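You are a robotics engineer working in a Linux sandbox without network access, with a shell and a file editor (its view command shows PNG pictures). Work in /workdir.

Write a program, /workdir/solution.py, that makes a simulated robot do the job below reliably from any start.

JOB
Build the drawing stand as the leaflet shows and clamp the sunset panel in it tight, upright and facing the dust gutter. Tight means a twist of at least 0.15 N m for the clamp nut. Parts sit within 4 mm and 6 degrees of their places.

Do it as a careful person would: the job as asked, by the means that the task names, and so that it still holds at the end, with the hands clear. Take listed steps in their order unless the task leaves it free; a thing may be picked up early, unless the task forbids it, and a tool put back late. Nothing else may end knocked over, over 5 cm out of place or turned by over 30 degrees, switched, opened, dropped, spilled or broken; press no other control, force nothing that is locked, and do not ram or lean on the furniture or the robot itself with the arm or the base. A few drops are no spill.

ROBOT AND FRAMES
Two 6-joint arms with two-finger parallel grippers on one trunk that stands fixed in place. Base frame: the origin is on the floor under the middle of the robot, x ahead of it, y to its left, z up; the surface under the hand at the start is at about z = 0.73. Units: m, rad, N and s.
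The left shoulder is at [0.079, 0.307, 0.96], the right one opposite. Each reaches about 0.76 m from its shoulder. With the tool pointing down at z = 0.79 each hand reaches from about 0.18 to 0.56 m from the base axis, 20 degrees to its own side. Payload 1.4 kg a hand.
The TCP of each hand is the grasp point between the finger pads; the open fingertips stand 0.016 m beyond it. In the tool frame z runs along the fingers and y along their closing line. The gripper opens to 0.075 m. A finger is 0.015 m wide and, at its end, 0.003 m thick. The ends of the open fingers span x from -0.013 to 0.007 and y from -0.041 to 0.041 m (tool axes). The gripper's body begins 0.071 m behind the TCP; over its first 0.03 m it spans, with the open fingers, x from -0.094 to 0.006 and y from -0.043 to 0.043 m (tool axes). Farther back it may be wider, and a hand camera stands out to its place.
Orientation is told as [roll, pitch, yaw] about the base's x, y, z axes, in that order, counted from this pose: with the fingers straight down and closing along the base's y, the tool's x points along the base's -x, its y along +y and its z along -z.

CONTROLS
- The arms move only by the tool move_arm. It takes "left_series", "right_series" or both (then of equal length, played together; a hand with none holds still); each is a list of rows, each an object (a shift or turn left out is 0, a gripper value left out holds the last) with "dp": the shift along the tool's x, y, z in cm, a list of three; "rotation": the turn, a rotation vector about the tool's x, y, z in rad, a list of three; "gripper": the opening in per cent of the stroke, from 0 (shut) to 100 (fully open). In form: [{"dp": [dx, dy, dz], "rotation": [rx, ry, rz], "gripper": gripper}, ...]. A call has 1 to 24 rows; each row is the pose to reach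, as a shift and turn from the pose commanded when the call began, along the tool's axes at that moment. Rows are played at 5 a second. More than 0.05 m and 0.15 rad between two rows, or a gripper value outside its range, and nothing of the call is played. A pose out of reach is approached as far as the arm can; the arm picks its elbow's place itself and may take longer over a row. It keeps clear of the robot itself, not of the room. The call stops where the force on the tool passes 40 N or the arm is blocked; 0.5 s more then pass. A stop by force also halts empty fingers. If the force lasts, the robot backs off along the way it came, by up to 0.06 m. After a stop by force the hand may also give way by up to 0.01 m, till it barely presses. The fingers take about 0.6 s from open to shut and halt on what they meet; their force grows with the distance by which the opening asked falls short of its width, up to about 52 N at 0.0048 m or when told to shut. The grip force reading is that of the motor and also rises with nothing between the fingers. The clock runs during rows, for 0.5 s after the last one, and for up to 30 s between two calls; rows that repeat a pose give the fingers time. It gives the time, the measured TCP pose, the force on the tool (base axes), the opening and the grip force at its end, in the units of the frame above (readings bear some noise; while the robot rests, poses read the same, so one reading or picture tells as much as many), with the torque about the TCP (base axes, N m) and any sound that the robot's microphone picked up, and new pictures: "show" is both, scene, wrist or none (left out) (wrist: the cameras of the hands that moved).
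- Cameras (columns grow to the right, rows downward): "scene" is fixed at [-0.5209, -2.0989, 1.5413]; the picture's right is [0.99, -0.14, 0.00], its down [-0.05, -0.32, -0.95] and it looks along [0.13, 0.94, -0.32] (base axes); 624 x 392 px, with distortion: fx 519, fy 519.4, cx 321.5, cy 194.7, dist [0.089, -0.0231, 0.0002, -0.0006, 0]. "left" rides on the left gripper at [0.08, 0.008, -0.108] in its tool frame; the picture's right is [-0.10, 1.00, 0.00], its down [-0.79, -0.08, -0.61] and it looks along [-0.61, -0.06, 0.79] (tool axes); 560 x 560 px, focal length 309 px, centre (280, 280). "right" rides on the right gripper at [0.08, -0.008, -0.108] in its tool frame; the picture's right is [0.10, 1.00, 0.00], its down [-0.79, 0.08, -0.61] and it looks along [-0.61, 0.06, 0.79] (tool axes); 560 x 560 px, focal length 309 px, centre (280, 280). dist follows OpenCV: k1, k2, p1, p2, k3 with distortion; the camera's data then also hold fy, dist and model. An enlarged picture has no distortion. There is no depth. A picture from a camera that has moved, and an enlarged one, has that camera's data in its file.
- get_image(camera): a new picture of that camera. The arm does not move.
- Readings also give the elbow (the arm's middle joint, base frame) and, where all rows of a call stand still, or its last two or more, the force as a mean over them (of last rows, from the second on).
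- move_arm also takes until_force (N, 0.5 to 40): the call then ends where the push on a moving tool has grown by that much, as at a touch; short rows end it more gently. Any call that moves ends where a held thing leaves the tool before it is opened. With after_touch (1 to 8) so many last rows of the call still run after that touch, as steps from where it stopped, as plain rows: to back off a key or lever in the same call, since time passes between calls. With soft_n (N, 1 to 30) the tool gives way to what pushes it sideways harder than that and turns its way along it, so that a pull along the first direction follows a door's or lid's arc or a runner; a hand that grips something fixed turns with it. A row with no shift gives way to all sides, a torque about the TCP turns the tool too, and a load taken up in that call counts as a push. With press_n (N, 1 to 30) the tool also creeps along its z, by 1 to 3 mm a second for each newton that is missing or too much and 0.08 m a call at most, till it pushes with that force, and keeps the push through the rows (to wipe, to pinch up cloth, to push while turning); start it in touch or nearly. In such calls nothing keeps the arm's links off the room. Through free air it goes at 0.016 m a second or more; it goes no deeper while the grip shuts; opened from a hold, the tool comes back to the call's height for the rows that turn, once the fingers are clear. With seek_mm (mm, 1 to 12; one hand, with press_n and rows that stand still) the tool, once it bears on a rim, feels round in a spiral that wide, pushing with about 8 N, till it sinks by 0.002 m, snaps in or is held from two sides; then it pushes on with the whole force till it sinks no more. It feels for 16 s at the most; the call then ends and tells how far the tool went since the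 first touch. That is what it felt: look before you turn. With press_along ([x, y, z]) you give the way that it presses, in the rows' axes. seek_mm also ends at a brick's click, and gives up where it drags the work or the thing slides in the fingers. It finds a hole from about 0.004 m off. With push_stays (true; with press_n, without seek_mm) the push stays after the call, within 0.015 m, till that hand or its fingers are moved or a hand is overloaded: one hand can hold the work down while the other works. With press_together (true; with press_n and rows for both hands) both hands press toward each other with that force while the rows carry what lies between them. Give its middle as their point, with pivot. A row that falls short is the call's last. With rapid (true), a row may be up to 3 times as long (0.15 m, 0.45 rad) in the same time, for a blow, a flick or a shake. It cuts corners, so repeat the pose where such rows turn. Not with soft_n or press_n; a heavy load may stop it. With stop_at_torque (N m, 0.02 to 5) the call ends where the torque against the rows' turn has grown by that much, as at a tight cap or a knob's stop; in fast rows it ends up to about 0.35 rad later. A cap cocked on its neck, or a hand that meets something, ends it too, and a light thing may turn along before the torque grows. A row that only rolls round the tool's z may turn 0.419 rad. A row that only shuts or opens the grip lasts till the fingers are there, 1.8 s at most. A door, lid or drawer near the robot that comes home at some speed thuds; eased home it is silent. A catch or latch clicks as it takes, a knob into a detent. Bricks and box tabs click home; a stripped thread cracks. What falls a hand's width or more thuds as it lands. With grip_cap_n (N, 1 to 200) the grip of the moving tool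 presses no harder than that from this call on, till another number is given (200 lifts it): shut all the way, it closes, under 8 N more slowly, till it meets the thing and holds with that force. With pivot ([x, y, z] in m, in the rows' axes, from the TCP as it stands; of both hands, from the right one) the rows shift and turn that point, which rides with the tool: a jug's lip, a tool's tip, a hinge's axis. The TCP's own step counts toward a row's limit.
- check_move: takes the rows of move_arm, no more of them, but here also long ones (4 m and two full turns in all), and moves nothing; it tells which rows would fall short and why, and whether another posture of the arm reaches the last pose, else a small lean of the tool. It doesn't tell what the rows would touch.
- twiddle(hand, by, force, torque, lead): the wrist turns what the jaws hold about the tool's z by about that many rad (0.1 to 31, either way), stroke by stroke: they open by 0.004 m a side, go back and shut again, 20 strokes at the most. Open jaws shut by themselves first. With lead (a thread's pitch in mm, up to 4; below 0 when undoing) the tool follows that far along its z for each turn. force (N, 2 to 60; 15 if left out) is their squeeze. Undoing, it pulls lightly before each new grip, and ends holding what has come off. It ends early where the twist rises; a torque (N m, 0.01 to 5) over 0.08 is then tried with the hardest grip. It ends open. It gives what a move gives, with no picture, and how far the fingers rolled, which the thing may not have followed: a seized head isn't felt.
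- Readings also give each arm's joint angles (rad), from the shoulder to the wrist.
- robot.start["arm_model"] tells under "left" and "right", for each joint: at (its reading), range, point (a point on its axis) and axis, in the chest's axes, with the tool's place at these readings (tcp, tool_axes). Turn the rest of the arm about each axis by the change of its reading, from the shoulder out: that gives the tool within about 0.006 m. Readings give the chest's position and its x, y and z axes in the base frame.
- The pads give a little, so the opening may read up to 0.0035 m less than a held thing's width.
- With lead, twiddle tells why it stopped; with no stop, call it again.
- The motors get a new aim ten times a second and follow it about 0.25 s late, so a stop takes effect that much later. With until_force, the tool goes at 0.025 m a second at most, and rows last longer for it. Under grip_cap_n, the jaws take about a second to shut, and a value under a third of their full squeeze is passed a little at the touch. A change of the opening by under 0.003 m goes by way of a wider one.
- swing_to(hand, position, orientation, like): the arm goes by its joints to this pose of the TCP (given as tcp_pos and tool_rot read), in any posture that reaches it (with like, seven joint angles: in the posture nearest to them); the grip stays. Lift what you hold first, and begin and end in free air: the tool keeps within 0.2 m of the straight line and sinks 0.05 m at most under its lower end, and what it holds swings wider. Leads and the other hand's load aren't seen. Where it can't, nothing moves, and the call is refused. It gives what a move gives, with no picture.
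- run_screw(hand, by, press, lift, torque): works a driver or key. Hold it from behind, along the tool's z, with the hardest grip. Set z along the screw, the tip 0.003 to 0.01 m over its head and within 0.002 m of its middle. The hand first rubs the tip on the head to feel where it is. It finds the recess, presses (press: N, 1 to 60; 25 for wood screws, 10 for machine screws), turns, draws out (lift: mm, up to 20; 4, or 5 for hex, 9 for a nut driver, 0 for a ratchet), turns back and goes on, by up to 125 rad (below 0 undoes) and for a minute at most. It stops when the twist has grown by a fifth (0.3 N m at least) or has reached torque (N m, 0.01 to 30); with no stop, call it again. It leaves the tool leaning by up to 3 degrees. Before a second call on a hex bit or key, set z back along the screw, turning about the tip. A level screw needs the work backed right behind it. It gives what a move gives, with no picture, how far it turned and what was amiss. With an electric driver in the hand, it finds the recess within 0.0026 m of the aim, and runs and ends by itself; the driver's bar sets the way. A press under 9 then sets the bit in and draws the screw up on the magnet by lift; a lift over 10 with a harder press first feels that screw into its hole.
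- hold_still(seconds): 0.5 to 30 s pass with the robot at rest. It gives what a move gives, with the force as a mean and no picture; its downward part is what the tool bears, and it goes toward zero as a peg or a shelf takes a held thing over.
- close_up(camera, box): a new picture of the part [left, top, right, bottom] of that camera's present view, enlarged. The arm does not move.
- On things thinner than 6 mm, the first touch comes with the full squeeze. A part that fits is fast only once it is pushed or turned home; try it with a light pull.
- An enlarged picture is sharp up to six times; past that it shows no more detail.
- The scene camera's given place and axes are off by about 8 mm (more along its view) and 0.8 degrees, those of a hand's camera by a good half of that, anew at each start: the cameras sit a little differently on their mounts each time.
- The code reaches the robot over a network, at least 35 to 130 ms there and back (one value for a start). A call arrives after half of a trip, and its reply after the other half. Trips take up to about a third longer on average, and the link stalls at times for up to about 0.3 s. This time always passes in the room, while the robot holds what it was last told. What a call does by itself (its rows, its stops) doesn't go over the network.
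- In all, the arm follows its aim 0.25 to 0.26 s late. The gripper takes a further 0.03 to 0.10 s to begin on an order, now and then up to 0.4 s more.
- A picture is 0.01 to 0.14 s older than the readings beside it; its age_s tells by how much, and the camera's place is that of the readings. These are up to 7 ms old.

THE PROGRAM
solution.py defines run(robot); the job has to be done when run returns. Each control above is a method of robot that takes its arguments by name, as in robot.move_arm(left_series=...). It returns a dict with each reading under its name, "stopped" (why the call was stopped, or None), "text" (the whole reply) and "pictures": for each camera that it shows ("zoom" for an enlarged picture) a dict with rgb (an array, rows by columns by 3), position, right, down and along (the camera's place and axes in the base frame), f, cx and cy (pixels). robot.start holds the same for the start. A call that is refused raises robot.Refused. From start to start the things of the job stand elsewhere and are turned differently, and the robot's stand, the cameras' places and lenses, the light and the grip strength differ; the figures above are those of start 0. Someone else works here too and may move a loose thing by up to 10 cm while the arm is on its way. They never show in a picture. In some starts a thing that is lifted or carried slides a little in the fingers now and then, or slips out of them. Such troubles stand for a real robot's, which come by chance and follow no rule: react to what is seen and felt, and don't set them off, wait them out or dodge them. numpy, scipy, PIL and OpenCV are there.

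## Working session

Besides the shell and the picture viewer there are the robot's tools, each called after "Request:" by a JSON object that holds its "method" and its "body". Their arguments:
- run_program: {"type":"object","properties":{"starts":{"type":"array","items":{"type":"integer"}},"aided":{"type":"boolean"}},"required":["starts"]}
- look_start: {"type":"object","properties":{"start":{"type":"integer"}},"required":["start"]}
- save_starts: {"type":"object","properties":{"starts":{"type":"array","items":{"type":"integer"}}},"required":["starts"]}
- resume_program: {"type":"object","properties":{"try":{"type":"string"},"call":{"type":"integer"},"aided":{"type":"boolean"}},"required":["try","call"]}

Start 0 reads:
time_s: 0.0
left_tcp_pos: [0.2922, 0.4101, 0.9673]
left_tool_rot: [0.007, 0.002, 0.005]
left_force: [0.3, 0.1, -0.3]
left_moment: [0.01, 0.04, -0.01]
left_grip_width: 0.075
left_gripper_force: 0.1
left_joint angles: [-0.377, 0.098, 0.0, 1.775, 1.269, 1.578, -0.37]
left_elbow: [0.103, 0.3168, 1.2231]
right_tcp_pos: [0.2165, -0.5024, 1.0277]
right_tool_rot: [-0.009, 0.0, -0.005]
right_force: [-1.2, 0.6, -0.2]
right_moment: [0.0, -0.01, 0.02]
right_grip_width: 0.075
right_gripper_force: 0.0
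right_joint angles: [-0.787, 0.058, 0.0, 1.576, 1.501, 1.578, -0.782]
right_elbow: [0.085, -0.3249, 1.224]
chest position: [-0.0001, 0.0001, 0.96]
chest axes: [[1.0, 0.0, 0.0], [0.0, 1.0, 0.0], [0.0, 0.0, 1.0]]
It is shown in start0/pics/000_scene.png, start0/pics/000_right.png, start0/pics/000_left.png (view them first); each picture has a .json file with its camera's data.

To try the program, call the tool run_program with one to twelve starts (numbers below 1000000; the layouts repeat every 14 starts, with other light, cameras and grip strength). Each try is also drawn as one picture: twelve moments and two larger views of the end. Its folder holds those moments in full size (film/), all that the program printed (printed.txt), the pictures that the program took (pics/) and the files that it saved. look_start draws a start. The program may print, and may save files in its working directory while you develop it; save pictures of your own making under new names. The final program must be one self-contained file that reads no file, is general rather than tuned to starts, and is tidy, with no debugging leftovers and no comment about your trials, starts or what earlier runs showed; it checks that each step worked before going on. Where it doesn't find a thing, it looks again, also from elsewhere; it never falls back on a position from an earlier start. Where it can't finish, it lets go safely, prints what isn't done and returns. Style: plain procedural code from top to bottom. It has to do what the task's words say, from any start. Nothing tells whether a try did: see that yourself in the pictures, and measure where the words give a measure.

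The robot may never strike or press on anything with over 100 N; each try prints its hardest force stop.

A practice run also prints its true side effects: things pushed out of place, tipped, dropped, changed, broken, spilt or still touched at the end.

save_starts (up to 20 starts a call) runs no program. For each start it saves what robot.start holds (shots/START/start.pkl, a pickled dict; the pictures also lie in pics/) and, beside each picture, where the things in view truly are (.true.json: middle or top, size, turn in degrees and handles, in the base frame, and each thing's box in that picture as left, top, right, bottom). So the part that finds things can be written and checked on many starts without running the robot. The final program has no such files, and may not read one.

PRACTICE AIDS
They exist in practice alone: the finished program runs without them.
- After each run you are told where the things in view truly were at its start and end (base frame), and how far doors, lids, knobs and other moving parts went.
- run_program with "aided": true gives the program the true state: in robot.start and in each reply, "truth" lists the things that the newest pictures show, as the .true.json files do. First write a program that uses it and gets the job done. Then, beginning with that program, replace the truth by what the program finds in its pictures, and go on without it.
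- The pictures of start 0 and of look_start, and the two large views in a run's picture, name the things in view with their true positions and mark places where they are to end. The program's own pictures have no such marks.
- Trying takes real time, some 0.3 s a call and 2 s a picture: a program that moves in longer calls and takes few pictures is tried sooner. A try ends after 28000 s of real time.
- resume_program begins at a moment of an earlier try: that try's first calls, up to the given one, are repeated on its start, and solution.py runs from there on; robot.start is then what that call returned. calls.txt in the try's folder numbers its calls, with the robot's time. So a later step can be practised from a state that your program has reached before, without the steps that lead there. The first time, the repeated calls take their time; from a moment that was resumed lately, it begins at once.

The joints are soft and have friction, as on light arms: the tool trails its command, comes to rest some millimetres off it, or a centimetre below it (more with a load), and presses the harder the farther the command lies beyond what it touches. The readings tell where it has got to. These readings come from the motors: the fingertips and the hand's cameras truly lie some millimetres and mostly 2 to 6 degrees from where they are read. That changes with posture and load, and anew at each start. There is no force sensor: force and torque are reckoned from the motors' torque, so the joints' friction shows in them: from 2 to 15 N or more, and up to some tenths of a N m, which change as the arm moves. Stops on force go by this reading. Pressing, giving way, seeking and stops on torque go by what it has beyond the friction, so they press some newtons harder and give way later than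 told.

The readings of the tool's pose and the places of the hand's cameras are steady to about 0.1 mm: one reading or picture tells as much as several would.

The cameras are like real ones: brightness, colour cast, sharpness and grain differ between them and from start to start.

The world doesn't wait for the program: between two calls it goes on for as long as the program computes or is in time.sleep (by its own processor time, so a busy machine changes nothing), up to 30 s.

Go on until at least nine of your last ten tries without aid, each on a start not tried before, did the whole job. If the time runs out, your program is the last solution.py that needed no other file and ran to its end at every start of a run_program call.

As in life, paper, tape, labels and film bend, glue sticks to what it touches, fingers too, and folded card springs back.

```bash
cd /workdir; ls -laR . | head -50; for f in start0/pics/*.json; do echo $f; cat $f; echo; done; nproc; free -g; python3 -c "import cv2, scipy, numpy; print(cv2.__version__, scipy.__version__, numpy.__version__)"; pip list 2>/dev/null
```

```text
.:
total 16
drwxr-xr-x  4 agent agent 4096 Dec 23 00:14 .
drwxr-xr-x 22 root  root  4096 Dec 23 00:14 ..
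drwxr-xr-x  2 agent agent 4096 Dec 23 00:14 pics
drwxr-xr-x  3 agent agent 4096 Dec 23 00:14 start0

./pics:
total 8
drwxr-xr-x 2 agent agent 4096 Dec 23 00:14 .
drwxr-xr-x 4 agent agent 4096 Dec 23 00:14 ..

./start0:
total 12
drwxr-xr-x 3 agent agent 4096 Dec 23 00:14 .
drwxr-xr-x 4 agent agent 4096 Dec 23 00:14 ..
drwxr-xr-x 2 agent agent 4096 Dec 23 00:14 pics

./start0/pics:
total 1212
drwxr-xr-x 2 agent agent   4096 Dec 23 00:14 .
drwxr-xr-x 3 agent agent   4096 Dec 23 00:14 ..
-rw-r--r-- 1 agent agent    197 Jan  1  1970 000_left.json
-rw-r--r-- 1 agent agent 397013 Jan  1  1970 000_left.png
-rw-r--r-- 1 agent agent    196 Jan  1  1970 000_right.json
-rw-r--r-- 1 agent agent 437197 Jan  1  1970 000_right.png
-rw-r--r-- 1 agent agent    277 Jan  1  1970 000_scene.json
-rw-r--r-- 1 agent agent 384892 Jan  1  1970 000_scene.png
start0/pics/000_left.json
{"position": [0.2119, 0.4168, 1.0752], "right": [0.0919, 0.9957, 0.006], "down": [0.788, -0.0764, 0.6109], "along": [0.6088, -0.0514, -0.7917], "f": 309.2, "cx": 280.0, "cy": 280.0, "age_s": 0.041}
start0/pics/000_right.json
{"position": [0.137, -0.5085, 1.1348], "right": [-0.0915, 0.9958, -0.0093], "down": [0.787, 0.078, 0.612], "along": [0.6101, 0.0487, -0.7908], "f": 309.2, "cx": 280.0, "cy": 280.0, "age_s": 0.036}
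start0/pics/000_scene.json
{"position": [-0.5209, -2.0989, 1.5413], "right": [0.9901, -0.1407, 0.0], "down": [-0.0454, -0.3197, -0.9464], "along": [0.1332, 0.937, -0.3229], "f": 519.0, "cx": 321.5, "cy": 194.7, "fy": 519.4, "dist": [0.089, -0.0231, 0.0002, -0.0006, 0], "model": "radial", "age_s": 0.038}
2
               total        used        free      shared  buff/cache   available
Mem:               3           0           3           0           0           3
Swap:              0           0           0
4.12.0 1.16.1 2.3.5
```

View /workdir/start0/pics/000_scene.png

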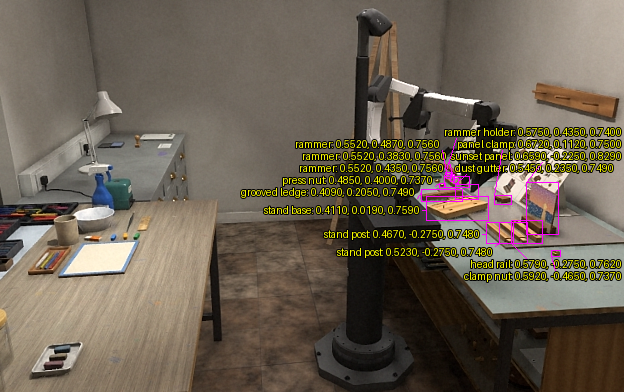

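View /workdir/start0/pics/000_right.png

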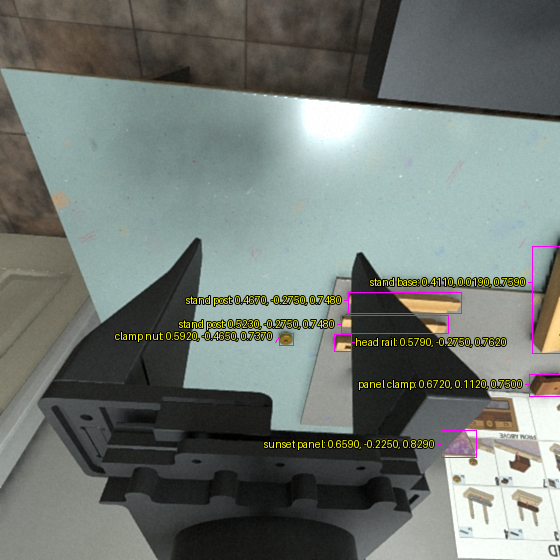

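View /workdir/start0/pics/000_left.png

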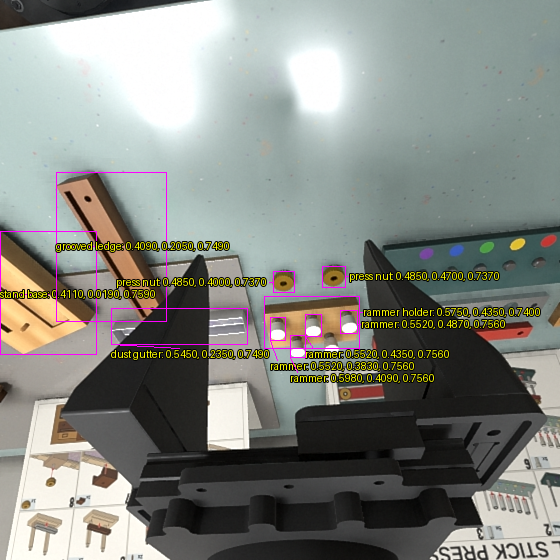

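Request:
{"method": "save_starts", "body": {"starts": [0,1,2,3,4,5,6,7,8,9,10,11,12,13]}}

```text
shots/0: start.pkl, pics/000_scene.true.json, pics/000_right.true.json, pics/000_left.true.json
shots/1: start.pkl, pics/000_scene.true.json, pics/000_right.true.json, pics/000_left.true.json
shots/2: start.pkl, pics/000_scene.true.json, pics/000_right.true.json, pics/000_left.true.json
shots/3: start.pkl, pics/000_scene.true.json, pics/000_right.true.json, pics/000_left.true.json
shots/4: start.pkl, pics/000_scene.true.json, pics/000_right.true.json, pics/000_left.true.json
shots/5: start.pkl, pics/000_scene.true.json, pics/000_right.true.json, pics/000_left.true.json
shots/6: start.pkl, pics/000_scene.true.json, pics/000_right.true.json, pics/000_left.true.json
shots/7: start.pkl, pics/000_scene.true.json, pics/000_right.true.json, pics/000_left.true.json
shots/8: start.pkl, pics/000_scene.true.json, pics/000_right.true.json, pics/000_left.true.json
shots/9: start.pkl, pics/000_scene.true.json, pics/000_right.true.json, pics/000_left.true.json
shots/10: start.pkl, pics/000_scene.true.json, pics/000_right.true.json, pics/000_left.true.json
shots/11: start.pkl, pics/000_scene.true.json, pics/000_right.true.json, pics/000_left.true.json
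shots/12: start.pkl, pics/000_scene.true.json, pics/000_right.true.json, pics/000_left.true.json
shots/13: start.pkl, pics/000_scene.true.json, pics/000_right.true.json, pics/000_left.true.json
```

Request:
{"method": "look_start", "body": {"start": 1}}

```text
time_s: 0.0
left_tcp_pos: [0.3211, 0.0964, 0.97]
left_tool_rot: [0.005, -0.005, -0.001]
left_force: [0.2, 0.3, 0.2]
left_moment: [0.05, 0.02, -0.03]
left_grip_width: 0.075
left_gripper_force: 0.1
left_joint angles: [0.593, 0.365, 0.0, 1.429, 1.344, 1.578, 0.59]
left_elbow: [0.1553, 0.2361, 1.2069]
right_tcp_pos: [0.2942, -0.1574, 1.0255]
right_tool_rot: [0.003, 0.002, 0.005]
right_force: [-0.7, 0.0, -1.0]
right_moment: [0.04, -0.01, 0.0]
right_grip_width: 0.075
right_gripper_force: 0.0
right_joint angles: [0.473, 0.169, 0.0, 1.459, 1.513, 1.566, 0.468]
right_elbow: [0.118, -0.271, 1.2199]
chest position: [-0.0001, -0.0, 0.9599]
chest axes: [[1.0, 0.0004, 0.0], [-0.0004, 1.0, 0.0], [0.0, 0.0, 1.0]]
pictures: runs/002_start1/pics/000_scene.png, runs/002_start1/pics/000_right.png, runs/002_start1/pics/000_left.png
```

```bash
cd /workdir; ls shots/0/pics; cat shots/0/pics/000_scene.true.json; echo; python3 -c "
import pickle
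d=pickle.load(open('shots/0/start.pkl','rb'))
for k,v in d.items():
    if k!='pictures': print(k,v)
for k,v in d['pictures'].items(): print(k,{a:(b if a!='rgb' else b.shape) for a,b in v.items()})
"
```

```text
000_left.json
000_left.png
000_left.true.json
000_right.json
000_right.png
000_right.true.json
000_scene.json
000_scene.png
000_scene.true.json
{"time_s": 0.0, "things": [{"name": "stand base", "centre": [0.411, 0.019, 0.759], "size": [0.24, 0.13, 0.044], "yaw": -160.0, "tilt": 3, "foot_top_z": [0.73, 0.789], "box": [426, 196, 488, 220]}, {"name": "stand post", "centre": [0.467, -0.275, 0.748], "size": [0.026, 0.018, 0.19], "yaw": -180.0, "tilt": 90, "foot_top_z": [0.739, 0.757], "box": [486, 222, 513, 243]}, {"name": "stand post", "centre": [0.523, -0.275, 0.748], "size": [0.026, 0.018, 0.19], "yaw": -180.0, "tilt": 90, "foot_top_z": [0.739, 0.757], "box": [499, 222, 527, 243]}, {"name": "head rail", "centre": [0.579, -0.275, 0.762], "size": [0.19, 0.022, 0.047], "yaw": -90.0, "tilt": 0, "foot_top_z": [0.739, 0.786], "box": [511, 220, 542, 243]}, {"name": "grooved ledge", "centre": [0.409, 0.205, 0.749], "size": [0.2, 0.036, 0.024], "yaw": -175.0, "tilt": 4, "foot_top_z": [0.73, 0.768], "box": [421, 189, 462, 201]}, {"name": "dust gutter", "centre": [0.545, 0.235, 0.749], "size": [0.2, 0.034, 0.02], "yaw": -90.0, "tilt": 0, "foot_top_z": [0.739, 0.759], "box": [455, 184, 478, 199]}, {"name": "sunset panel", "centre": [0.659, -0.225, 0.829], "size": [0.18, 0.006, 0.163], "yaw": -90.0, "tilt": 2, "foot_top_z": [0.747, 0.91], "box": [526, 182, 558, 234]}, {"name": "panel clamp", "centre": [0.672, 0.112, 0.75], "size": [0.05, 0.053, 0.022], "yaw": 14.0, "tilt": 0, "foot_top_z": [0.739, 0.761], "box": [494, 195, 511, 204]}, {"name": "clamp nut", "centre": [0.592, -0.465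, 0.737], "size": [0.028, 0.028, 0.014], "yaw": 171.0, "tilt": 0, "foot_top_z": [0.73, 0.744], "box": [551, 250, 560, 256]}, {"name": "press nut", "centre": [0.485, 0.4, 0.737], "size": [0.031, 0.031, 0.014], "yaw": -90.0, "tilt": 0, "foot_top_z": [0.73, 0.744], "box": [439, 183, 445, 187]}, {"name": "press nut", "centre": [0.485, 0.47, 0.737], "size": [0.031, 0.031, 0.014], "yaw": -90.0, "tilt": 0, "foot_top_z": [0.73, 0.744]}, {"name": "rammer", "centre": [0.552, 0.435, 0.756], "size": [0.022, 0.022, 0.044], "yaw": -90.0, "tilt": 0, "foot_top_z": [0.734, 0.778], "box": [450, 174, 454, 181]}, {"name": "rammer", "centre": [0.552, 0.383, 0.756], "size": [0.022, 0.022, 0.044], "yaw": -90.0, "tilt": 0, "foot_top_z": [0.734, 0.778], "box": [453, 178, 458, 183]}, {"name": "rammer", "centre": [0.552, 0.487, 0.756], "size": [0.022, 0.022, 0.044], "yaw": -90.0, "tilt": 0, "foot_top_z": [0.734, 0.778], "box": [446, 172, 451, 178]}, {"name": "rammer holder", "centre": [0.575, 0.435, 0.74], "size": [0.14, 0.08, 0.02], "yaw": -90.0, "tilt": 0, "foot_top_z": [0.73, 0.75], "box": [444, 176, 469, 187]}, {"name": "rammer", "centre": [0.598, 0.409, 0.756], "size": [0.022, 0.022, 0.044], "yaw": -90.0, "tilt": 0, "foot_top_z": [0.734, 0.778]}]}
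stopped None
text time_s: 0.0
left_tcp_pos: [0.2922, 0.4101, 0.9673]
left_tool_rot: [0.007, 0.002, 0.005]
left_force: [0.3, 0.1, -0.3]
left_moment: [0.01, 0.04, -0.01]
left_grip_width: 0.075
left_gripper_force: 0.1
left_joint angles: [-0.377, 0.098, 0.0, 1.775, 1.269, 1.578, -0.37]
left_elbow: [0.103, 0.3168, 1.2231]
right_tcp_pos: [0.2165, -0.5024, 1.0277]
right_tool_rot: [-0.009, 0.0, -0.005]
right_force: [-1.2, 0.6, -0.2]
right_moment: [0.0, -0.01, 0.02]
right_grip_width: 0.075
right_gripper_force: 0.0
right_joint angles: [-0.787, 0.058, 0.0, 1.576, 1.501, 1.578, -0.782]
right_elbow: [0.085, -0.3249, 1.224]
chest position: [-0.0001, 0.0001, 0.96]
chest axes: [[1.0, 0.0, 0.0], [0.0, 1.0, 0.0], [0.0, 0.0, 1.0]]
time_s 0.0
left_tcp_pos [0.2922, 0.4101, 0.9673]
left_tool_rot [0.007, 0.002, 0.005]
left_force [0.3, 0.1, -0.3]
left_moment [0.01, 0.04, -0.01]
left_grip_width 0.075
left_gripper_force 0.1
left_joint angles [-0.377, 0.098, 0.0, 1.775, 1.269, 1.578, -0.37]
left_elbow [0.103, 0.3168, 1.2231]
right_tcp_pos [0.2165, -0.5024, 1.0277]
right_tool_rot [-0.009, 0.0, -0.005]
right_force [-1.2, 0.6, -0.2]
right_moment [0.0, -0.01, 0.02]
right_grip_width 0.075
right_gripper_force 0.0
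right_joint angles [-0.787, 0.058, 0.0, 1.576, 1.501, 1.578, -0.782]
right_elbow [0.085, -0.3249, 1.224]
chest position [-0.0001, 0.0001, 0.96]
chest axes [[1.0, 0.0, 0.0], [0.0, 1.0, 0.0], [0.0, 0.0, 1.0]]
arm_model {'left': {'at': [-0.37612, 0.09756, 0.0, 1.77448, 1.2692, 1.57743, -0.37053], 'range': [[-2.58309, 3.01942], [-1.53589, 2.05949], [0.0, 0.0], [0.03491, 3.05433], [-1.53589, 1.53589], [0.03491, 3.10669], [-2.05949, 2.05949]], 'point': [[0.06, 0.3, -0.0409], [0.0786, 0.3073, 0.0], [0.0786, 0.3073, 0.0], [0.1025, 0.3168, 0.2627], [0.3367, 0.4093, 0.2473], [0.3735, 0.4238, 0.1733], [0.3366, 0.4095, 0.138]], 'axis': [[0.0, 0.0, -1.0], [-0.3673, 0.9301, 0.0], [0.0, 0.0, 0.0], [-0.3673, 0.9301, 0.0], [-0.3673, 0.9301, 0.0], [0.9301, 0.3673, 0.0002], [0.0023, -0.0063, 1.0]], 'slides': [False, False, False, False, False, False, False], 'tcp': [0.2923, 0.4101, 0.0071], 'tool_axes': [[-1.0, -0.0055, 0.0022], [-0.0055, 1.0, 0.0063], [-0.0023, 0.0063, -1.0]]}, 'right': {'at': [-0.78732, 0.05847, 0.0, 1.57621, 1.50098, 1.57795, -0.78121], 'range': [[-2.58309, 3.01942], [-1.53589, 2.05949], [0.0, 0.0], [0.03491, 3.05433], [-1.53589, 1.53589], [0.03491, 3.10669], [-2.05949, 2.05949]], 'point': [[0.06, -0.3, -0.0409], [0.0741, -0.3142, 0.0], [0.0741, -0.3142, 0.0], [0.085, -0.3251, 0.2636], [0.2603, -0.501, 0.3078], [0.2884, -0.5293, 0.234], [0.2605, -0.5017, 0.1985]], 'axis': [[0.0, 0.0, 1.0], [0.7084, 0.7058, 0.0], [0.0, 0.0, 0.0], [0.7084, 0.7058, 0.0], [0.7084, 0.7058, 0.0], [-0.7058, 0.7084, -0.006], [-0.0008, -0.0093, -1.0]], 'slides': [False, False, False, False, False, False, False], 'tcp': [0.2164, -0.5026, 0.0675], 'tool_axes': [[-1.0, 0.006, 0.0007], [0.006, 0.9999, -0.0093], [-0.0008, -0.0093, -1.0]]}}
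scene {'position': array([-0.5209, -2.0989,  1.5413]), 'right': array([ 0.9901, -0.1407,  0.    ]), 'down': array([-0.0454, -0.3197, -0.9464]), 'along': array([ 0.1332,  0.937 , -0.3229]), 'f': 519.0, 'cx': 321.5, 'cy': 194.7, 'fy': 519.4, 'dist': array([ 0.089 , -0.0231,  0.0002, -0.0006,  0.    ]), 'model': 'radial', 'age_s': 0.038, 'rgb': (392, 624, 3)}
right {'position': array([ 0.137 , -0.5085,  1.1348]), 'right': array([-0.0915,  0.9958, -0.0093]), 'down': array([0.787, 0.078, 0.612]), 'along': array([ 0.6101,  0.0487, -0.7908]), 'f': 309.2, 'cx': 280.0, 'cy': 280.0, 'age_s': 0.036, 'rgb': (560, 560, 3)}
left {'position': array([0.2119, 0.4168, 1.0752]), 'right': array([0.0919, 0.9957, 0.006 ]), 'down': array([ 0.788 , -0.0764,  0.6109]), 'along': array([ 0.6088, -0.0514, -0.7917]), 'f': 309.2, 'cx': 280.0, 'cy': 280.0, 'age_s': 0.041, 'rgb': (560, 560, 3)}
```

View /workdir/runs/002_start1/pics/000_scene.png

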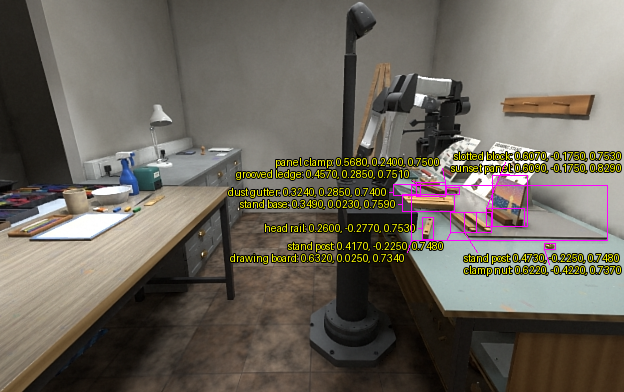

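View /workdir/runs/002_start1/pics/000_right.png

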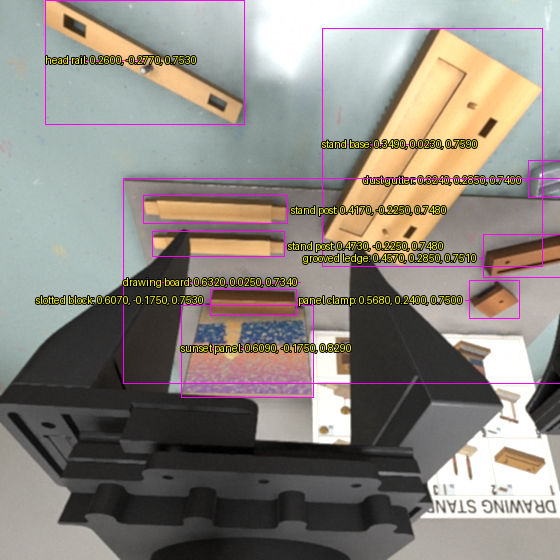

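View /workdir/runs/002_start1/pics/000_left.png

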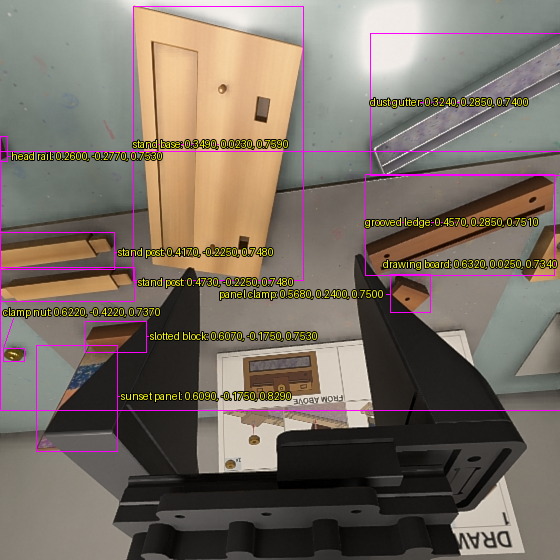

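```bash
cd /workdir; cat > /tmp/surv.py <<'E'
import json,pickle,numpy as np
from PIL import Image
for s in range(14):
    T={}
    for c in ['scene','left','right']:
        for t in json.load(open(f'shots/{s}/pics/000_{c}.true.json'))['things']:
            T[(t['name'],tuple(t['centre']))]=t
    d=pickle.load(open(f'shots/{s}/start.pkl','rb'))
    print('START',s,d['left_tcp_pos'],d['right_tcp_pos'],d['pictures']['scene']['position'],d['chest position'])
    for k,t in sorted(T.items()):
        if any(w in k[0] for w in ['rammer','press ']) and s>0: continue
        print('   ',t['name'],t['centre'],t['size'],t['yaw'],t['tilt'],t['foot_top_z'],{a:b for a,b in t.items() if a not in('name','centre','size','yaw','tilt','foot_top_z','box')})
E
python3 /tmp/surv.py
```

```text
START 0 [0.2922, 0.4101, 0.9673] [0.2165, -0.5024, 1.0277] [-0.5209 -2.0989  1.5413] [-0.0001, 0.0001, 0.96]
    clamp nut [0.592, -0.465, 0.737] [0.028, 0.028, 0.014] 171.0 0 [0.73, 0.744] {}
    dust gutter [0.545, 0.235, 0.749] [0.2, 0.034, 0.02] -90.0 0 [0.739, 0.759] {}
    grooved ledge [0.409, 0.205, 0.749] [0.2, 0.036, 0.024] -175.0 4 [0.73, 0.768] {}
    head rail [0.579, -0.275, 0.762] [0.19, 0.022, 0.047] -90.0 0 [0.739, 0.786] {}
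    panel clamp [0.672, 0.112, 0.75] [0.05, 0.053, 0.022] 14.0 0 [0.739, 0.761] {}
    press nut [0.485, 0.4, 0.737] [0.031, 0.031, 0.014] -90.0 0 [0.73, 0.744] {}
    press nut [0.485, 0.47, 0.737] [0.031, 0.031, 0.014] -90.0 0 [0.73, 0.744] {}
    rammer [0.552, 0.383, 0.756] [0.022, 0.022, 0.044] -90.0 0 [0.734, 0.778] {}
    rammer [0.552, 0.435, 0.756] [0.022, 0.022, 0.044] -90.0 0 [0.734, 0.778] {}
    rammer [0.552, 0.487, 0.756] [0.022, 0.022, 0.044] -90.0 0 [0.734, 0.778] {}
    rammer [0.598, 0.409, 0.756] [0.022, 0.022, 0.044] -90.0 0 [0.734, 0.778] {}
    rammer holder [0.575, 0.435, 0.74] [0.14, 0.08, 0.02] -90.0 0 [0.73, 0.75] {}
    stand base [0.411, 0.019, 0.759] [0.24, 0.13, 0.044] -160.0 3 [0.73, 0.789] {}
    stand post [0.467, -0.275, 0.748] [0.026, 0.018, 0.19] -180.0 90 [0.739, 0.757] {}
    stand post [0.523, -0.275, 0.748] [0.026, 0.018, 0.19] -180.0 90 [0.739, 0.757] {}
    sunset panel [0.659, -0.225, 0.829] [0.18, 0.006, 0.163] -90.0 2 [0.747, 0.91] {}
START 1 [0.3211, 0.0964, 0.97] [0.2942, -0.1574, 1.0255] [-0.1738 -1.4384  1.2233] [-0.0001, -0.0, 0.9599]
    clamp nut [0.622, -0.422, 0.737] [0.028, 0.028, 0.014] 62.0 0 [0.73, 0.744] {}
    drawing board [0.632, 0.025, 0.734] [0.74, 0.49, 0.009] -90.0 0 [0.73, 0.739] {}
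    dust gutter [0.324, 0.285, 0.74] [0.2, 0.034, 0.02] -67.0 0 [0.73, 0.75] {}
    grooved ledge [0.457, 0.285, 0.751] [0.2, 0.036, 0.024] -70.0 0 [0.739, 0.763] {}
    head rail [0.26, -0.277, 0.753] [0.19, 0.022, 0.047] 66.0 0 [0.73, 0.777] {}
    panel clamp [0.568, 0.24, 0.75] [0.05, 0.053, 0.022] 57.0 0 [0.739, 0.761] {}
    slotted block [0.607, -0.175, 0.753] [0.14, 0.07, 0.028] -90.0 0 [0.739, 0.767] {}
    stand base [0.349, 0.023, 0.759] [0.24, 0.13, 0.044] -19.0 3 [0.73, 0.788] {}
    stand post [0.417, -0.225, 0.748] [0.026, 0.018, 0.19] -180.0 90 [0.739, 0.757] {}
    stand post [0.473, -0.225, 0.748] [0.026, 0.018, 0.19] -180.0 90 [0.739, 0.757] {}
    sunset panel [0.609, -0.175, 0.829] [0.18, 0.006, 0.163] -90.0 2 [0.747, 0.91] {}
START 2 [0.3035, 0.1381, 0.9699] [0.2908, -0.164, 1.0159] [-0.5189 -2.0924  1.5318] [-0.0, 0.0, 0.96]
    clamp nut [0.339, -0.134, 0.737] [0.028, 0.028, 0.014] 119.0 0 [0.73, 0.744] {}
    drawing board [0.634, 0.065, 0.734] [0.74, 0.49, 0.009] -90.0 0 [0.73, 0.739] {}
    dust gutter [0.547, 0.378, 0.749] [0.2, 0.034, 0.02] -25.0 0 [0.739, 0.759] {}
    grooved ledge [0.604, 0.166, 0.751] [0.2, 0.036, 0.024] -70.0 0 [0.739, 0.763] {}
    head rail [0.613, -0.32, 0.761] [0.19, 0.022, 0.047] -30.0 7 [0.73, 0.792] {}
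    panel clamp [0.38, 0.276, 0.746] [0.05, 0.053, 0.022] 112.0 10 [0.73, 0.761] {}
    slotted block [0.609, -0.135, 0.753] [0.14, 0.07, 0.028] -90.0 0 [0.739, 0.767] {}
    stand base [0.433, 0.075, 0.761] [0.24, 0.13, 0.044] 81.0 0 [0.739, 0.783] {}
    stand post [0.419, -0.185, 0.748] [0.026, 0.018, 0.19] 180.0 90 [0.739, 0.757] {}
    stand post [0.475, -0.185, 0.748] [0.026, 0.018, 0.19] 180.0 90 [0.739, 0.757] {}
    sunset panel [0.611, -0.135, 0.829] [0.18, 0.006, 0.163] -90.0 2 [0.747, 0.91] {}
START 3 [0.297, 0.1527, 0.97] [0.2587, -0.4598, 1.0188] [-0.2477  1.6621  1.5608] [0.0002, -0.0002, 0.9601]
    clamp nut [0.288, -0.126, 0.737] [0.028, 0.028, 0.014] -16.0 0 [0.73, 0.744] {}
    dust gutter [0.259, 0.29, 0.74] [0.2, 0.034, 0.02] -88.0 0 [0.73, 0.75] {}
    grooved ledge [0.529, 0.35, 0.751] [0.2, 0.036, 0.024] -102.0 0 [0.739, 0.763] {}
    head rail [0.579, -0.175, 0.762] [0.19, 0.022, 0.047] -90.0 0 [0.739, 0.786] {}
    panel clamp [0.644, 0.346, 0.75] [0.05, 0.053, 0.022] -143.0 0 [0.739, 0.761] {}
    stand base [0.423, 0.033, 0.76] [0.24, 0.13, 0.044] 3.0 4 [0.73, 0.79] {}
    stand post [0.467, -0.175, 0.748] [0.026, 0.018, 0.19] -180.0 90 [0.739, 0.757] {}
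    stand post [0.523, -0.175, 0.748] [0.026, 0.018, 0.19] -180.0 90 [0.739, 0.757] {}
    sunset panel [0.659, -0.125, 0.829] [0.18, 0.006, 0.163] -90.0 2 [0.747, 0.91] {}
START 4 [0.3227, 0.0858, 0.9701] [0.3448, -0.192, 0.9704] [-0.5892  1.6872  1.4446] [0.0, 0.0001, 0.9601]
    clamp nut [0.621, -0.024, 0.746] [0.028, 0.028, 0.014] -118.0 0 [0.739, 0.753] {}
    drawing board [0.621, 0.021, 0.734] [0.74, 0.49, 0.009] -88.0 0 [0.73, 0.739] {}
    drawing stand leaflet [0.75, 0.146, 0.872] [0.42, 0.193, 0.265] -88.0 0 [0.739, 1.004] {}
    dust gutter [0.474, 0.275, 0.749] [0.2, 0.034, 0.02] -88.0 0 [0.739, 0.759] {}
    grooved ledge [0.352, 0.265, 0.75] [0.2, 0.036, 0.024] -50.0 6 [0.73, 0.769] {}
    head rail [0.645, -0.397, 0.759] [0.19, 0.022, 0.047] -38.0 4 [0.73, 0.788] {}
    panel clamp [0.552, 0.324, 0.75] [0.05, 0.053, 0.022] 161.0 0 [0.739, 0.761] {}
    slotted block [0.605, -0.18, 0.753] [0.14, 0.07, 0.028] -88.0 0 [0.739, 0.767] {}
    stand base [0.354, 0.014, 0.76] [0.24, 0.13, 0.044] -39.0 3 [0.73, 0.79] {}
    stand post [0.417, -0.238, 0.748] [0.026, 0.018, 0.19] -178.0 90 [0.739, 0.757] {}
    stand post [0.473, -0.236, 0.748] [0.026, 0.018, 0.19] -178.0 90 [0.739, 0.757] {}
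    sunset panel [0.607, -0.18, 0.829] [0.18, 0.006, 0.163] -88.0 2 [0.747, 0.91] {}
START 5 [0.2741, 0.0135, 0.9699] [0.2771, -0.281, 0.9694] [0.0547 1.2635 1.1439] [-0.0001, -0.0001, 0.96]
    clamp nut [0.536, -0.441, 0.746] [0.028, 0.028, 0.014] -33.0 0 [0.739, 0.753] {}
    drawing board [0.632, -0.075, 0.734] [0.74, 0.49, 0.009] -90.0 0 [0.73, 0.739] {}
    dust gutter [0.495, 0.185, 0.749] [0.2, 0.034, 0.02] -90.0 0 [0.739, 0.759] {}
    grooved ledge [0.353, 0.112, 0.748] [0.2, 0.036, 0.024] -132.0 5 [0.73, 0.767] {}
    head rail [0.262, -0.266, 0.753] [0.19, 0.022, 0.047] -132.0 0 [0.73, 0.777] {}
    panel clamp [0.579, 0.082, 0.75] [0.05, 0.053, 0.022] -58.0 0 [0.739, 0.761] {}
    slotted block [0.607, -0.275, 0.753] [0.14, 0.07, 0.028] -90.0 0 [0.739, 0.767] {}
    stand base [0.376, -0.084, 0.76] [0.24, 0.13, 0.044] 179.0 4 [0.73, 0.791] {}
    stand post [0.417, -0.325, 0.748] [0.026, 0.018, 0.19] -180.0 90 [0.739, 0.757] {}
    stand post [0.473, -0.325, 0.748] [0.026, 0.018, 0.19] -180.0 90 [0.739, 0.757] {}
    sunset panel [0.609, -0.275, 0.829] [0.18, 0.006, 0.163] -90.0 2 [0.747, 0.91] {}
START 6 [0.2717, -0.0281, 0.9708] [0.1798, -0.5296, 0.97] [-0.1827  1.2355  1.4125] [0.0001, 0.0001, 0.96]
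    clamp nut [0.648, -0.433, 0.746] [0.028, 0.028, 0.014] 121.0 0 [0.739, 0.753] {}
    drawing board [0.607, -0.091, 0.734] [0.74, 0.49, 0.009] -93.0 0 [0.73, 0.739] {}
    dust gutter [0.31, 0.127, 0.744] [0.2, 0.034, 0.02] -121.0 16 [0.73, 0.758] {}
    grooved ledge [0.547, -0.016, 0.751] [0.2, 0.036, 0.024] -78.0 0 [0.739, 0.763] {}
    head rail [0.491, -0.335, 0.762] [0.19, 0.022, 0.047] -93.0 0 [0.739, 0.786] {}
    panel clamp [0.495, 0.254, 0.75] [0.05, 0.053, 0.022] 20.0 0 [0.739, 0.761] {}
    stand base [0.344, -0.092, 0.76] [0.24, 0.13, 0.044] 6.0 4 [0.73, 0.79] {}
    stand post [0.379, -0.329, 0.748] [0.026, 0.018, 0.19] 177.0 90 [0.739, 0.757] {}
    stand post [0.435, -0.332, 0.748] [0.026, 0.018, 0.19] 177.0 90 [0.739, 0.757] {}
    sunset panel [0.573, -0.29, 0.829] [0.18, 0.006, 0.163] -93.0 2 [0.747, 0.91] {}
START 7 [0.2589, 0.0912, 1.0129] [0.2355, -0.4875, 0.9685] [-0.5408  1.6528  1.5484] [-0.0, 0.0001, 0.9598]
    clamp nut [0.661, -0.395, 0.737] [0.028, 0.028, 0.014] -137.0 0 [0.73, 0.744] {}
    dust gutter [0.563, 0.075, 0.749] [0.2, 0.034, 0.02] -83.0 0 [0.739, 0.759] {}
    grooved ledge [0.408, 0.335, 0.751] [0.2, 0.036, 0.024] 102.0 0 [0.739, 0.763] {}
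    head rail [0.529, -0.225, 0.762] [0.19, 0.022, 0.047] -90.0 0 [0.739, 0.786] {}
    panel clamp [0.509, 0.321, 0.75] [0.05, 0.053, 0.022] -75.0 0 [0.739, 0.761] {}
    stand base [0.351, 0.027, 0.759] [0.24, 0.13, 0.044] 47.0 3 [0.73, 0.788] {}
    stand post [0.417, -0.225, 0.748] [0.026, 0.018, 0.19] -180.0 90 [0.739, 0.757] {}
    stand post [0.473, -0.225, 0.748] [0.026, 0.018, 0.19] -180.0 90 [0.739, 0.757] {}
    sunset panel [0.609, -0.175, 0.829] [0.18, 0.006, 0.163] -90.0 2 [0.747, 0.91] {}
START 8 [0.2974, 0.1509, 0.9699] [0.2701, -0.4461, 0.968] [-0.1984 -1.7448  1.2781] [-0.0001, -0.0001, 0.96]
    clamp nut [0.702, -0.192, 0.746] [0.028, 0.028, 0.014] -59.0 0 [0.739, 0.753] {}
    dust gutter [0.557, 0.387, 0.749] [0.2, 0.034, 0.02] -90.0 0 [0.739, 0.759] {}
    grooved ledge [0.349, 0.39, 0.742] [0.2, 0.036, 0.024] -89.0 0 [0.73, 0.754] {}
    head rail [0.573, -0.328, 0.753] [0.19, 0.022, 0.047] 161.0 0 [0.73, 0.777] {}
    panel clamp [0.665, 0.327, 0.75] [0.05, 0.053, 0.022] -117.0 0 [0.739, 0.761] {}
    stand base [0.509, 0.11, 0.761] [0.24, 0.13, 0.044] 6.0 0 [0.739, 0.783] {}
    stand post [0.477, -0.123, 0.748] [0.026, 0.018, 0.19] 180.0 90 [0.739, 0.757] {}
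    stand post [0.533, -0.123, 0.748] [0.026, 0.018, 0.19] 180.0 90 [0.739, 0.757] {}
    sunset panel [0.669, -0.074, 0.829] [0.18, 0.006, 0.163] -90.0 2 [0.747, 0.91] {}
START 9 [0.3139, 0.1159, 0.97] [0.2455, -0.4785, 0.9961] [-0.0075  1.3141  1.438 ] [-0.0, 0.0001, 0.96]
    clamp nut [0.499, -0.304, 0.746] [0.028, 0.028, 0.014] 127.0 0 [0.739, 0.753] {}
    drawing board [0.677, 0.063, 0.734] [0.74, 0.49, 0.009] -90.0 0 [0.73, 0.739] {}
    dust gutter [0.556, 0.278, 0.749] [0.2, 0.034, 0.02] 107.0 0 [0.739, 0.759] {}
    grooved ledge [0.417, 0.252, 0.749] [0.2, 0.036, 0.024] 53.0 6 [0.73, 0.769] {}
    head rail [0.629, -0.323, 0.761] [0.19, 0.022, 0.047] 36.0 7 [0.73, 0.792] {}
    panel clamp [0.463, 0.398, 0.75] [0.05, 0.053, 0.022] 138.0 0 [0.739, 0.761] {}
    stand base [0.418, 0.059, 0.76] [0.24, 0.13, 0.044] -176.0 4 [0.73, 0.79] {}
    stand post [0.462, -0.186, 0.748] [0.026, 0.018, 0.19] 180.0 90 [0.739, 0.757] {}
    stand post [0.518, -0.187, 0.748] [0.026, 0.018, 0.19] 180.0 90 [0.739, 0.757] {}
    sunset panel [0.654, -0.137, 0.829] [0.18, 0.006, 0.163] -90.0 2 [0.747, 0.91] {}
START 10 [0.3129, 0.1159, 0.97] [0.2662, -0.4517, 1.0105] [-0.2116  1.6882  1.6269] [-0.0001, 0.0, 0.9599]
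    clamp nut [0.387, -0.079, 0.737] [0.028, 0.028, 0.014] -166.0 0 [0.73, 0.744] {}
    drawing board [0.682, 0.075, 0.734] [0.74, 0.49, 0.009] -90.0 0 [0.73, 0.739] {}
    dust gutter [0.545, 0.335, 0.749] [0.2, 0.034, 0.02] -90.0 0 [0.739, 0.759] {}
    grooved ledge [0.426, 0.393, 0.75] [0.2, 0.036, 0.024] -130.0 6 [0.73, 0.77] {}
    head rail [0.652, -0.335, 0.759] [0.19, 0.022, 0.047] -46.0 4 [0.73, 0.789] {}
    panel clamp [0.672, 0.154, 0.75] [0.05, 0.053, 0.022] 159.0 0 [0.739, 0.761] {}
    stand base [0.432, 0.056, 0.761] [0.24, 0.13, 0.044] 174.0 4 [0.73, 0.792] {}
    stand post [0.467, -0.175, 0.748] [0.026, 0.018, 0.19] -180.0 90 [0.739, 0.757] {}
    stand post [0.523, -0.175, 0.748] [0.026, 0.018, 0.19] -180.0 90 [0.739, 0.757] {}
    sunset panel [0.659, -0.125, 0.829] [0.18, 0.006, 0.163] -90.0 2 [0.747, 0.91] {}
START 11 [0.2701, 0.0497, 0.9927] [0.3266, -0.2214, 1.0025] [-0.0789 -1.4664  1.2183] [0.0001, -0.0001, 0.9601]
    clamp nut [0.512, -0.494, 0.737] [0.028, 0.028, 0.014] 98.0 0 [0.73, 0.744] {}
    dust gutter [0.559, 0.247, 0.749] [0.2, 0.034, 0.02] 105.0 0 [0.739, 0.759] {}
    grooved ledge [0.34, 0.257, 0.748] [0.2, 0.036, 0.024] 0.0 4 [0.73, 0.766] {}
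    head rail [0.529, -0.275, 0.762] [0.19, 0.022, 0.047] -90.0 0 [0.739, 0.786] {}
    panel clamp [0.328, 0.158, 0.741] [0.05, 0.053, 0.022] 40.0 0 [0.73, 0.752] {}
    slotted block [0.607, -0.225, 0.753] [0.14, 0.07, 0.028] -90.0 0 [0.739, 0.767] {}
    stand base [0.433, 0.035, 0.761] [0.24, 0.13, 0.044] 179.0 0 [0.739, 0.783] {}
    stand post [0.417, -0.275, 0.748] [0.026, 0.018, 0.19] -180.0 90 [0.739, 0.757] {}
    stand post [0.473, -0.275, 0.748] [0.026, 0.018, 0.19] -180.0 90 [0.739, 0.757] {}
    sunset panel [0.609, -0.225, 0.829] [0.18, 0.006, 0.163] -90.0 2 [0.747, 0.91] {}
START 12 [0.2922, 0.4104, 0.9679] [0.2169, -0.5031, 1.0266] [-0.1861 -1.8323  1.2864] [0.0001, 0.0002, 0.96]
    clamp nut [0.55, -0.406, 0.739] [0.028, 0.028, 0.014] 103.0 17 [0.727, 0.751] {}
    dust gutter [0.598, 0.248, 0.749] [0.2, 0.034, 0.02] -106.0 0 [0.739, 0.759] {}
    grooved ledge [0.477, 0.235, 0.751] [0.2, 0.036, 0.024] -90.0 0 [0.739, 0.763] {}
    head rail [0.745, -0.348, 0.762] [0.19, 0.022, 0.047] 94.0 0 [0.739, 0.786] {}
    panel clamp [0.359, 0.212, 0.741] [0.05, 0.053, 0.022] -99.0 0 [0.73, 0.752] {}
    stand base [0.439, -0.037, 0.761] [0.24, 0.13, 0.044] 16.0 0 [0.739, 0.783] {}
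    stand post [0.467, -0.275, 0.748] [0.026, 0.018, 0.19] -180.0 90 [0.739, 0.757] {}
    stand post [0.523, -0.275, 0.748] [0.026, 0.018, 0.19] -180.0 90 [0.739, 0.757] {}
    sunset panel [0.659, -0.225, 0.829] [0.18, 0.006, 0.163] -90.0 2 [0.747, 0.91] {}
START 13 [0.3043, 0.1362, 0.9981] [0.3031, -0.1412, 1.0071] [-0.1737  1.7526  1.2538] [-0.0001, -0.0, 0.9601]
    clamp nut [0.334, -0.026, 0.737] [0.028, 0.028, 0.014] -49.0 0 [0.73, 0.744] {}
    dust gutter [0.484, 0.337, 0.749] [0.2, 0.034, 0.02] 105.0 0 [0.739, 0.759] {}
    grooved ledge [0.346, 0.259, 0.742] [0.2, 0.036, 0.024] -126.0 0 [0.73, 0.754] {}
    head rail [0.604, -0.332, 0.761] [0.19, 0.022, 0.047] -81.0 4 [0.73, 0.792] {}
    panel clamp [0.673, 0.201, 0.75] [0.05, 0.053, 0.022] 101.0 0 [0.739, 0.761] {}
    slotted block [0.672, -0.138, 0.753] [0.14, 0.07, 0.028] -89.0 0 [0.739, 0.767] {}
    stand base [0.525, 0.053, 0.761] [0.24, 0.13, 0.044] 3.0 0 [0.739, 0.783] {}
    stand post [0.483, -0.192, 0.748] [0.026, 0.018, 0.19] -179.0 90 [0.739, 0.757] {}
    stand post [0.539, -0.191, 0.748] [0.026, 0.018, 0.19] -179.0 90 [0.739, 0.757] {}
    sunset panel [0.674, -0.138, 0.829] [0.18, 0.006, 0.163] -89.0 2 [0.747, 0.91] {}
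```

```bash
cd /workdir; cat > /tmp/mont.py <<'E'
import pickle,numpy as np
from PIL import Image
for g in range(4):
    rows=[]
    for s in range(g*4,min(14,g*4+4)):
        d=pickle.load(open(f'shots/{s}/start.pkl','rb'))
        rows.append(np.hstack([d['pictures'][c]['rgb'][::-1,::-1][100:] for c in ['left','right']]))
    while len(rows)<4: rows.append(rows[0]*0)
    Image.fromarray(np.vstack([np.hstack(rows[:2]),np.hstack(rows[2:])])).save(f'pics/m{g}.png')
E
python3 /tmp/mont.py
```

```text
(no output)
```

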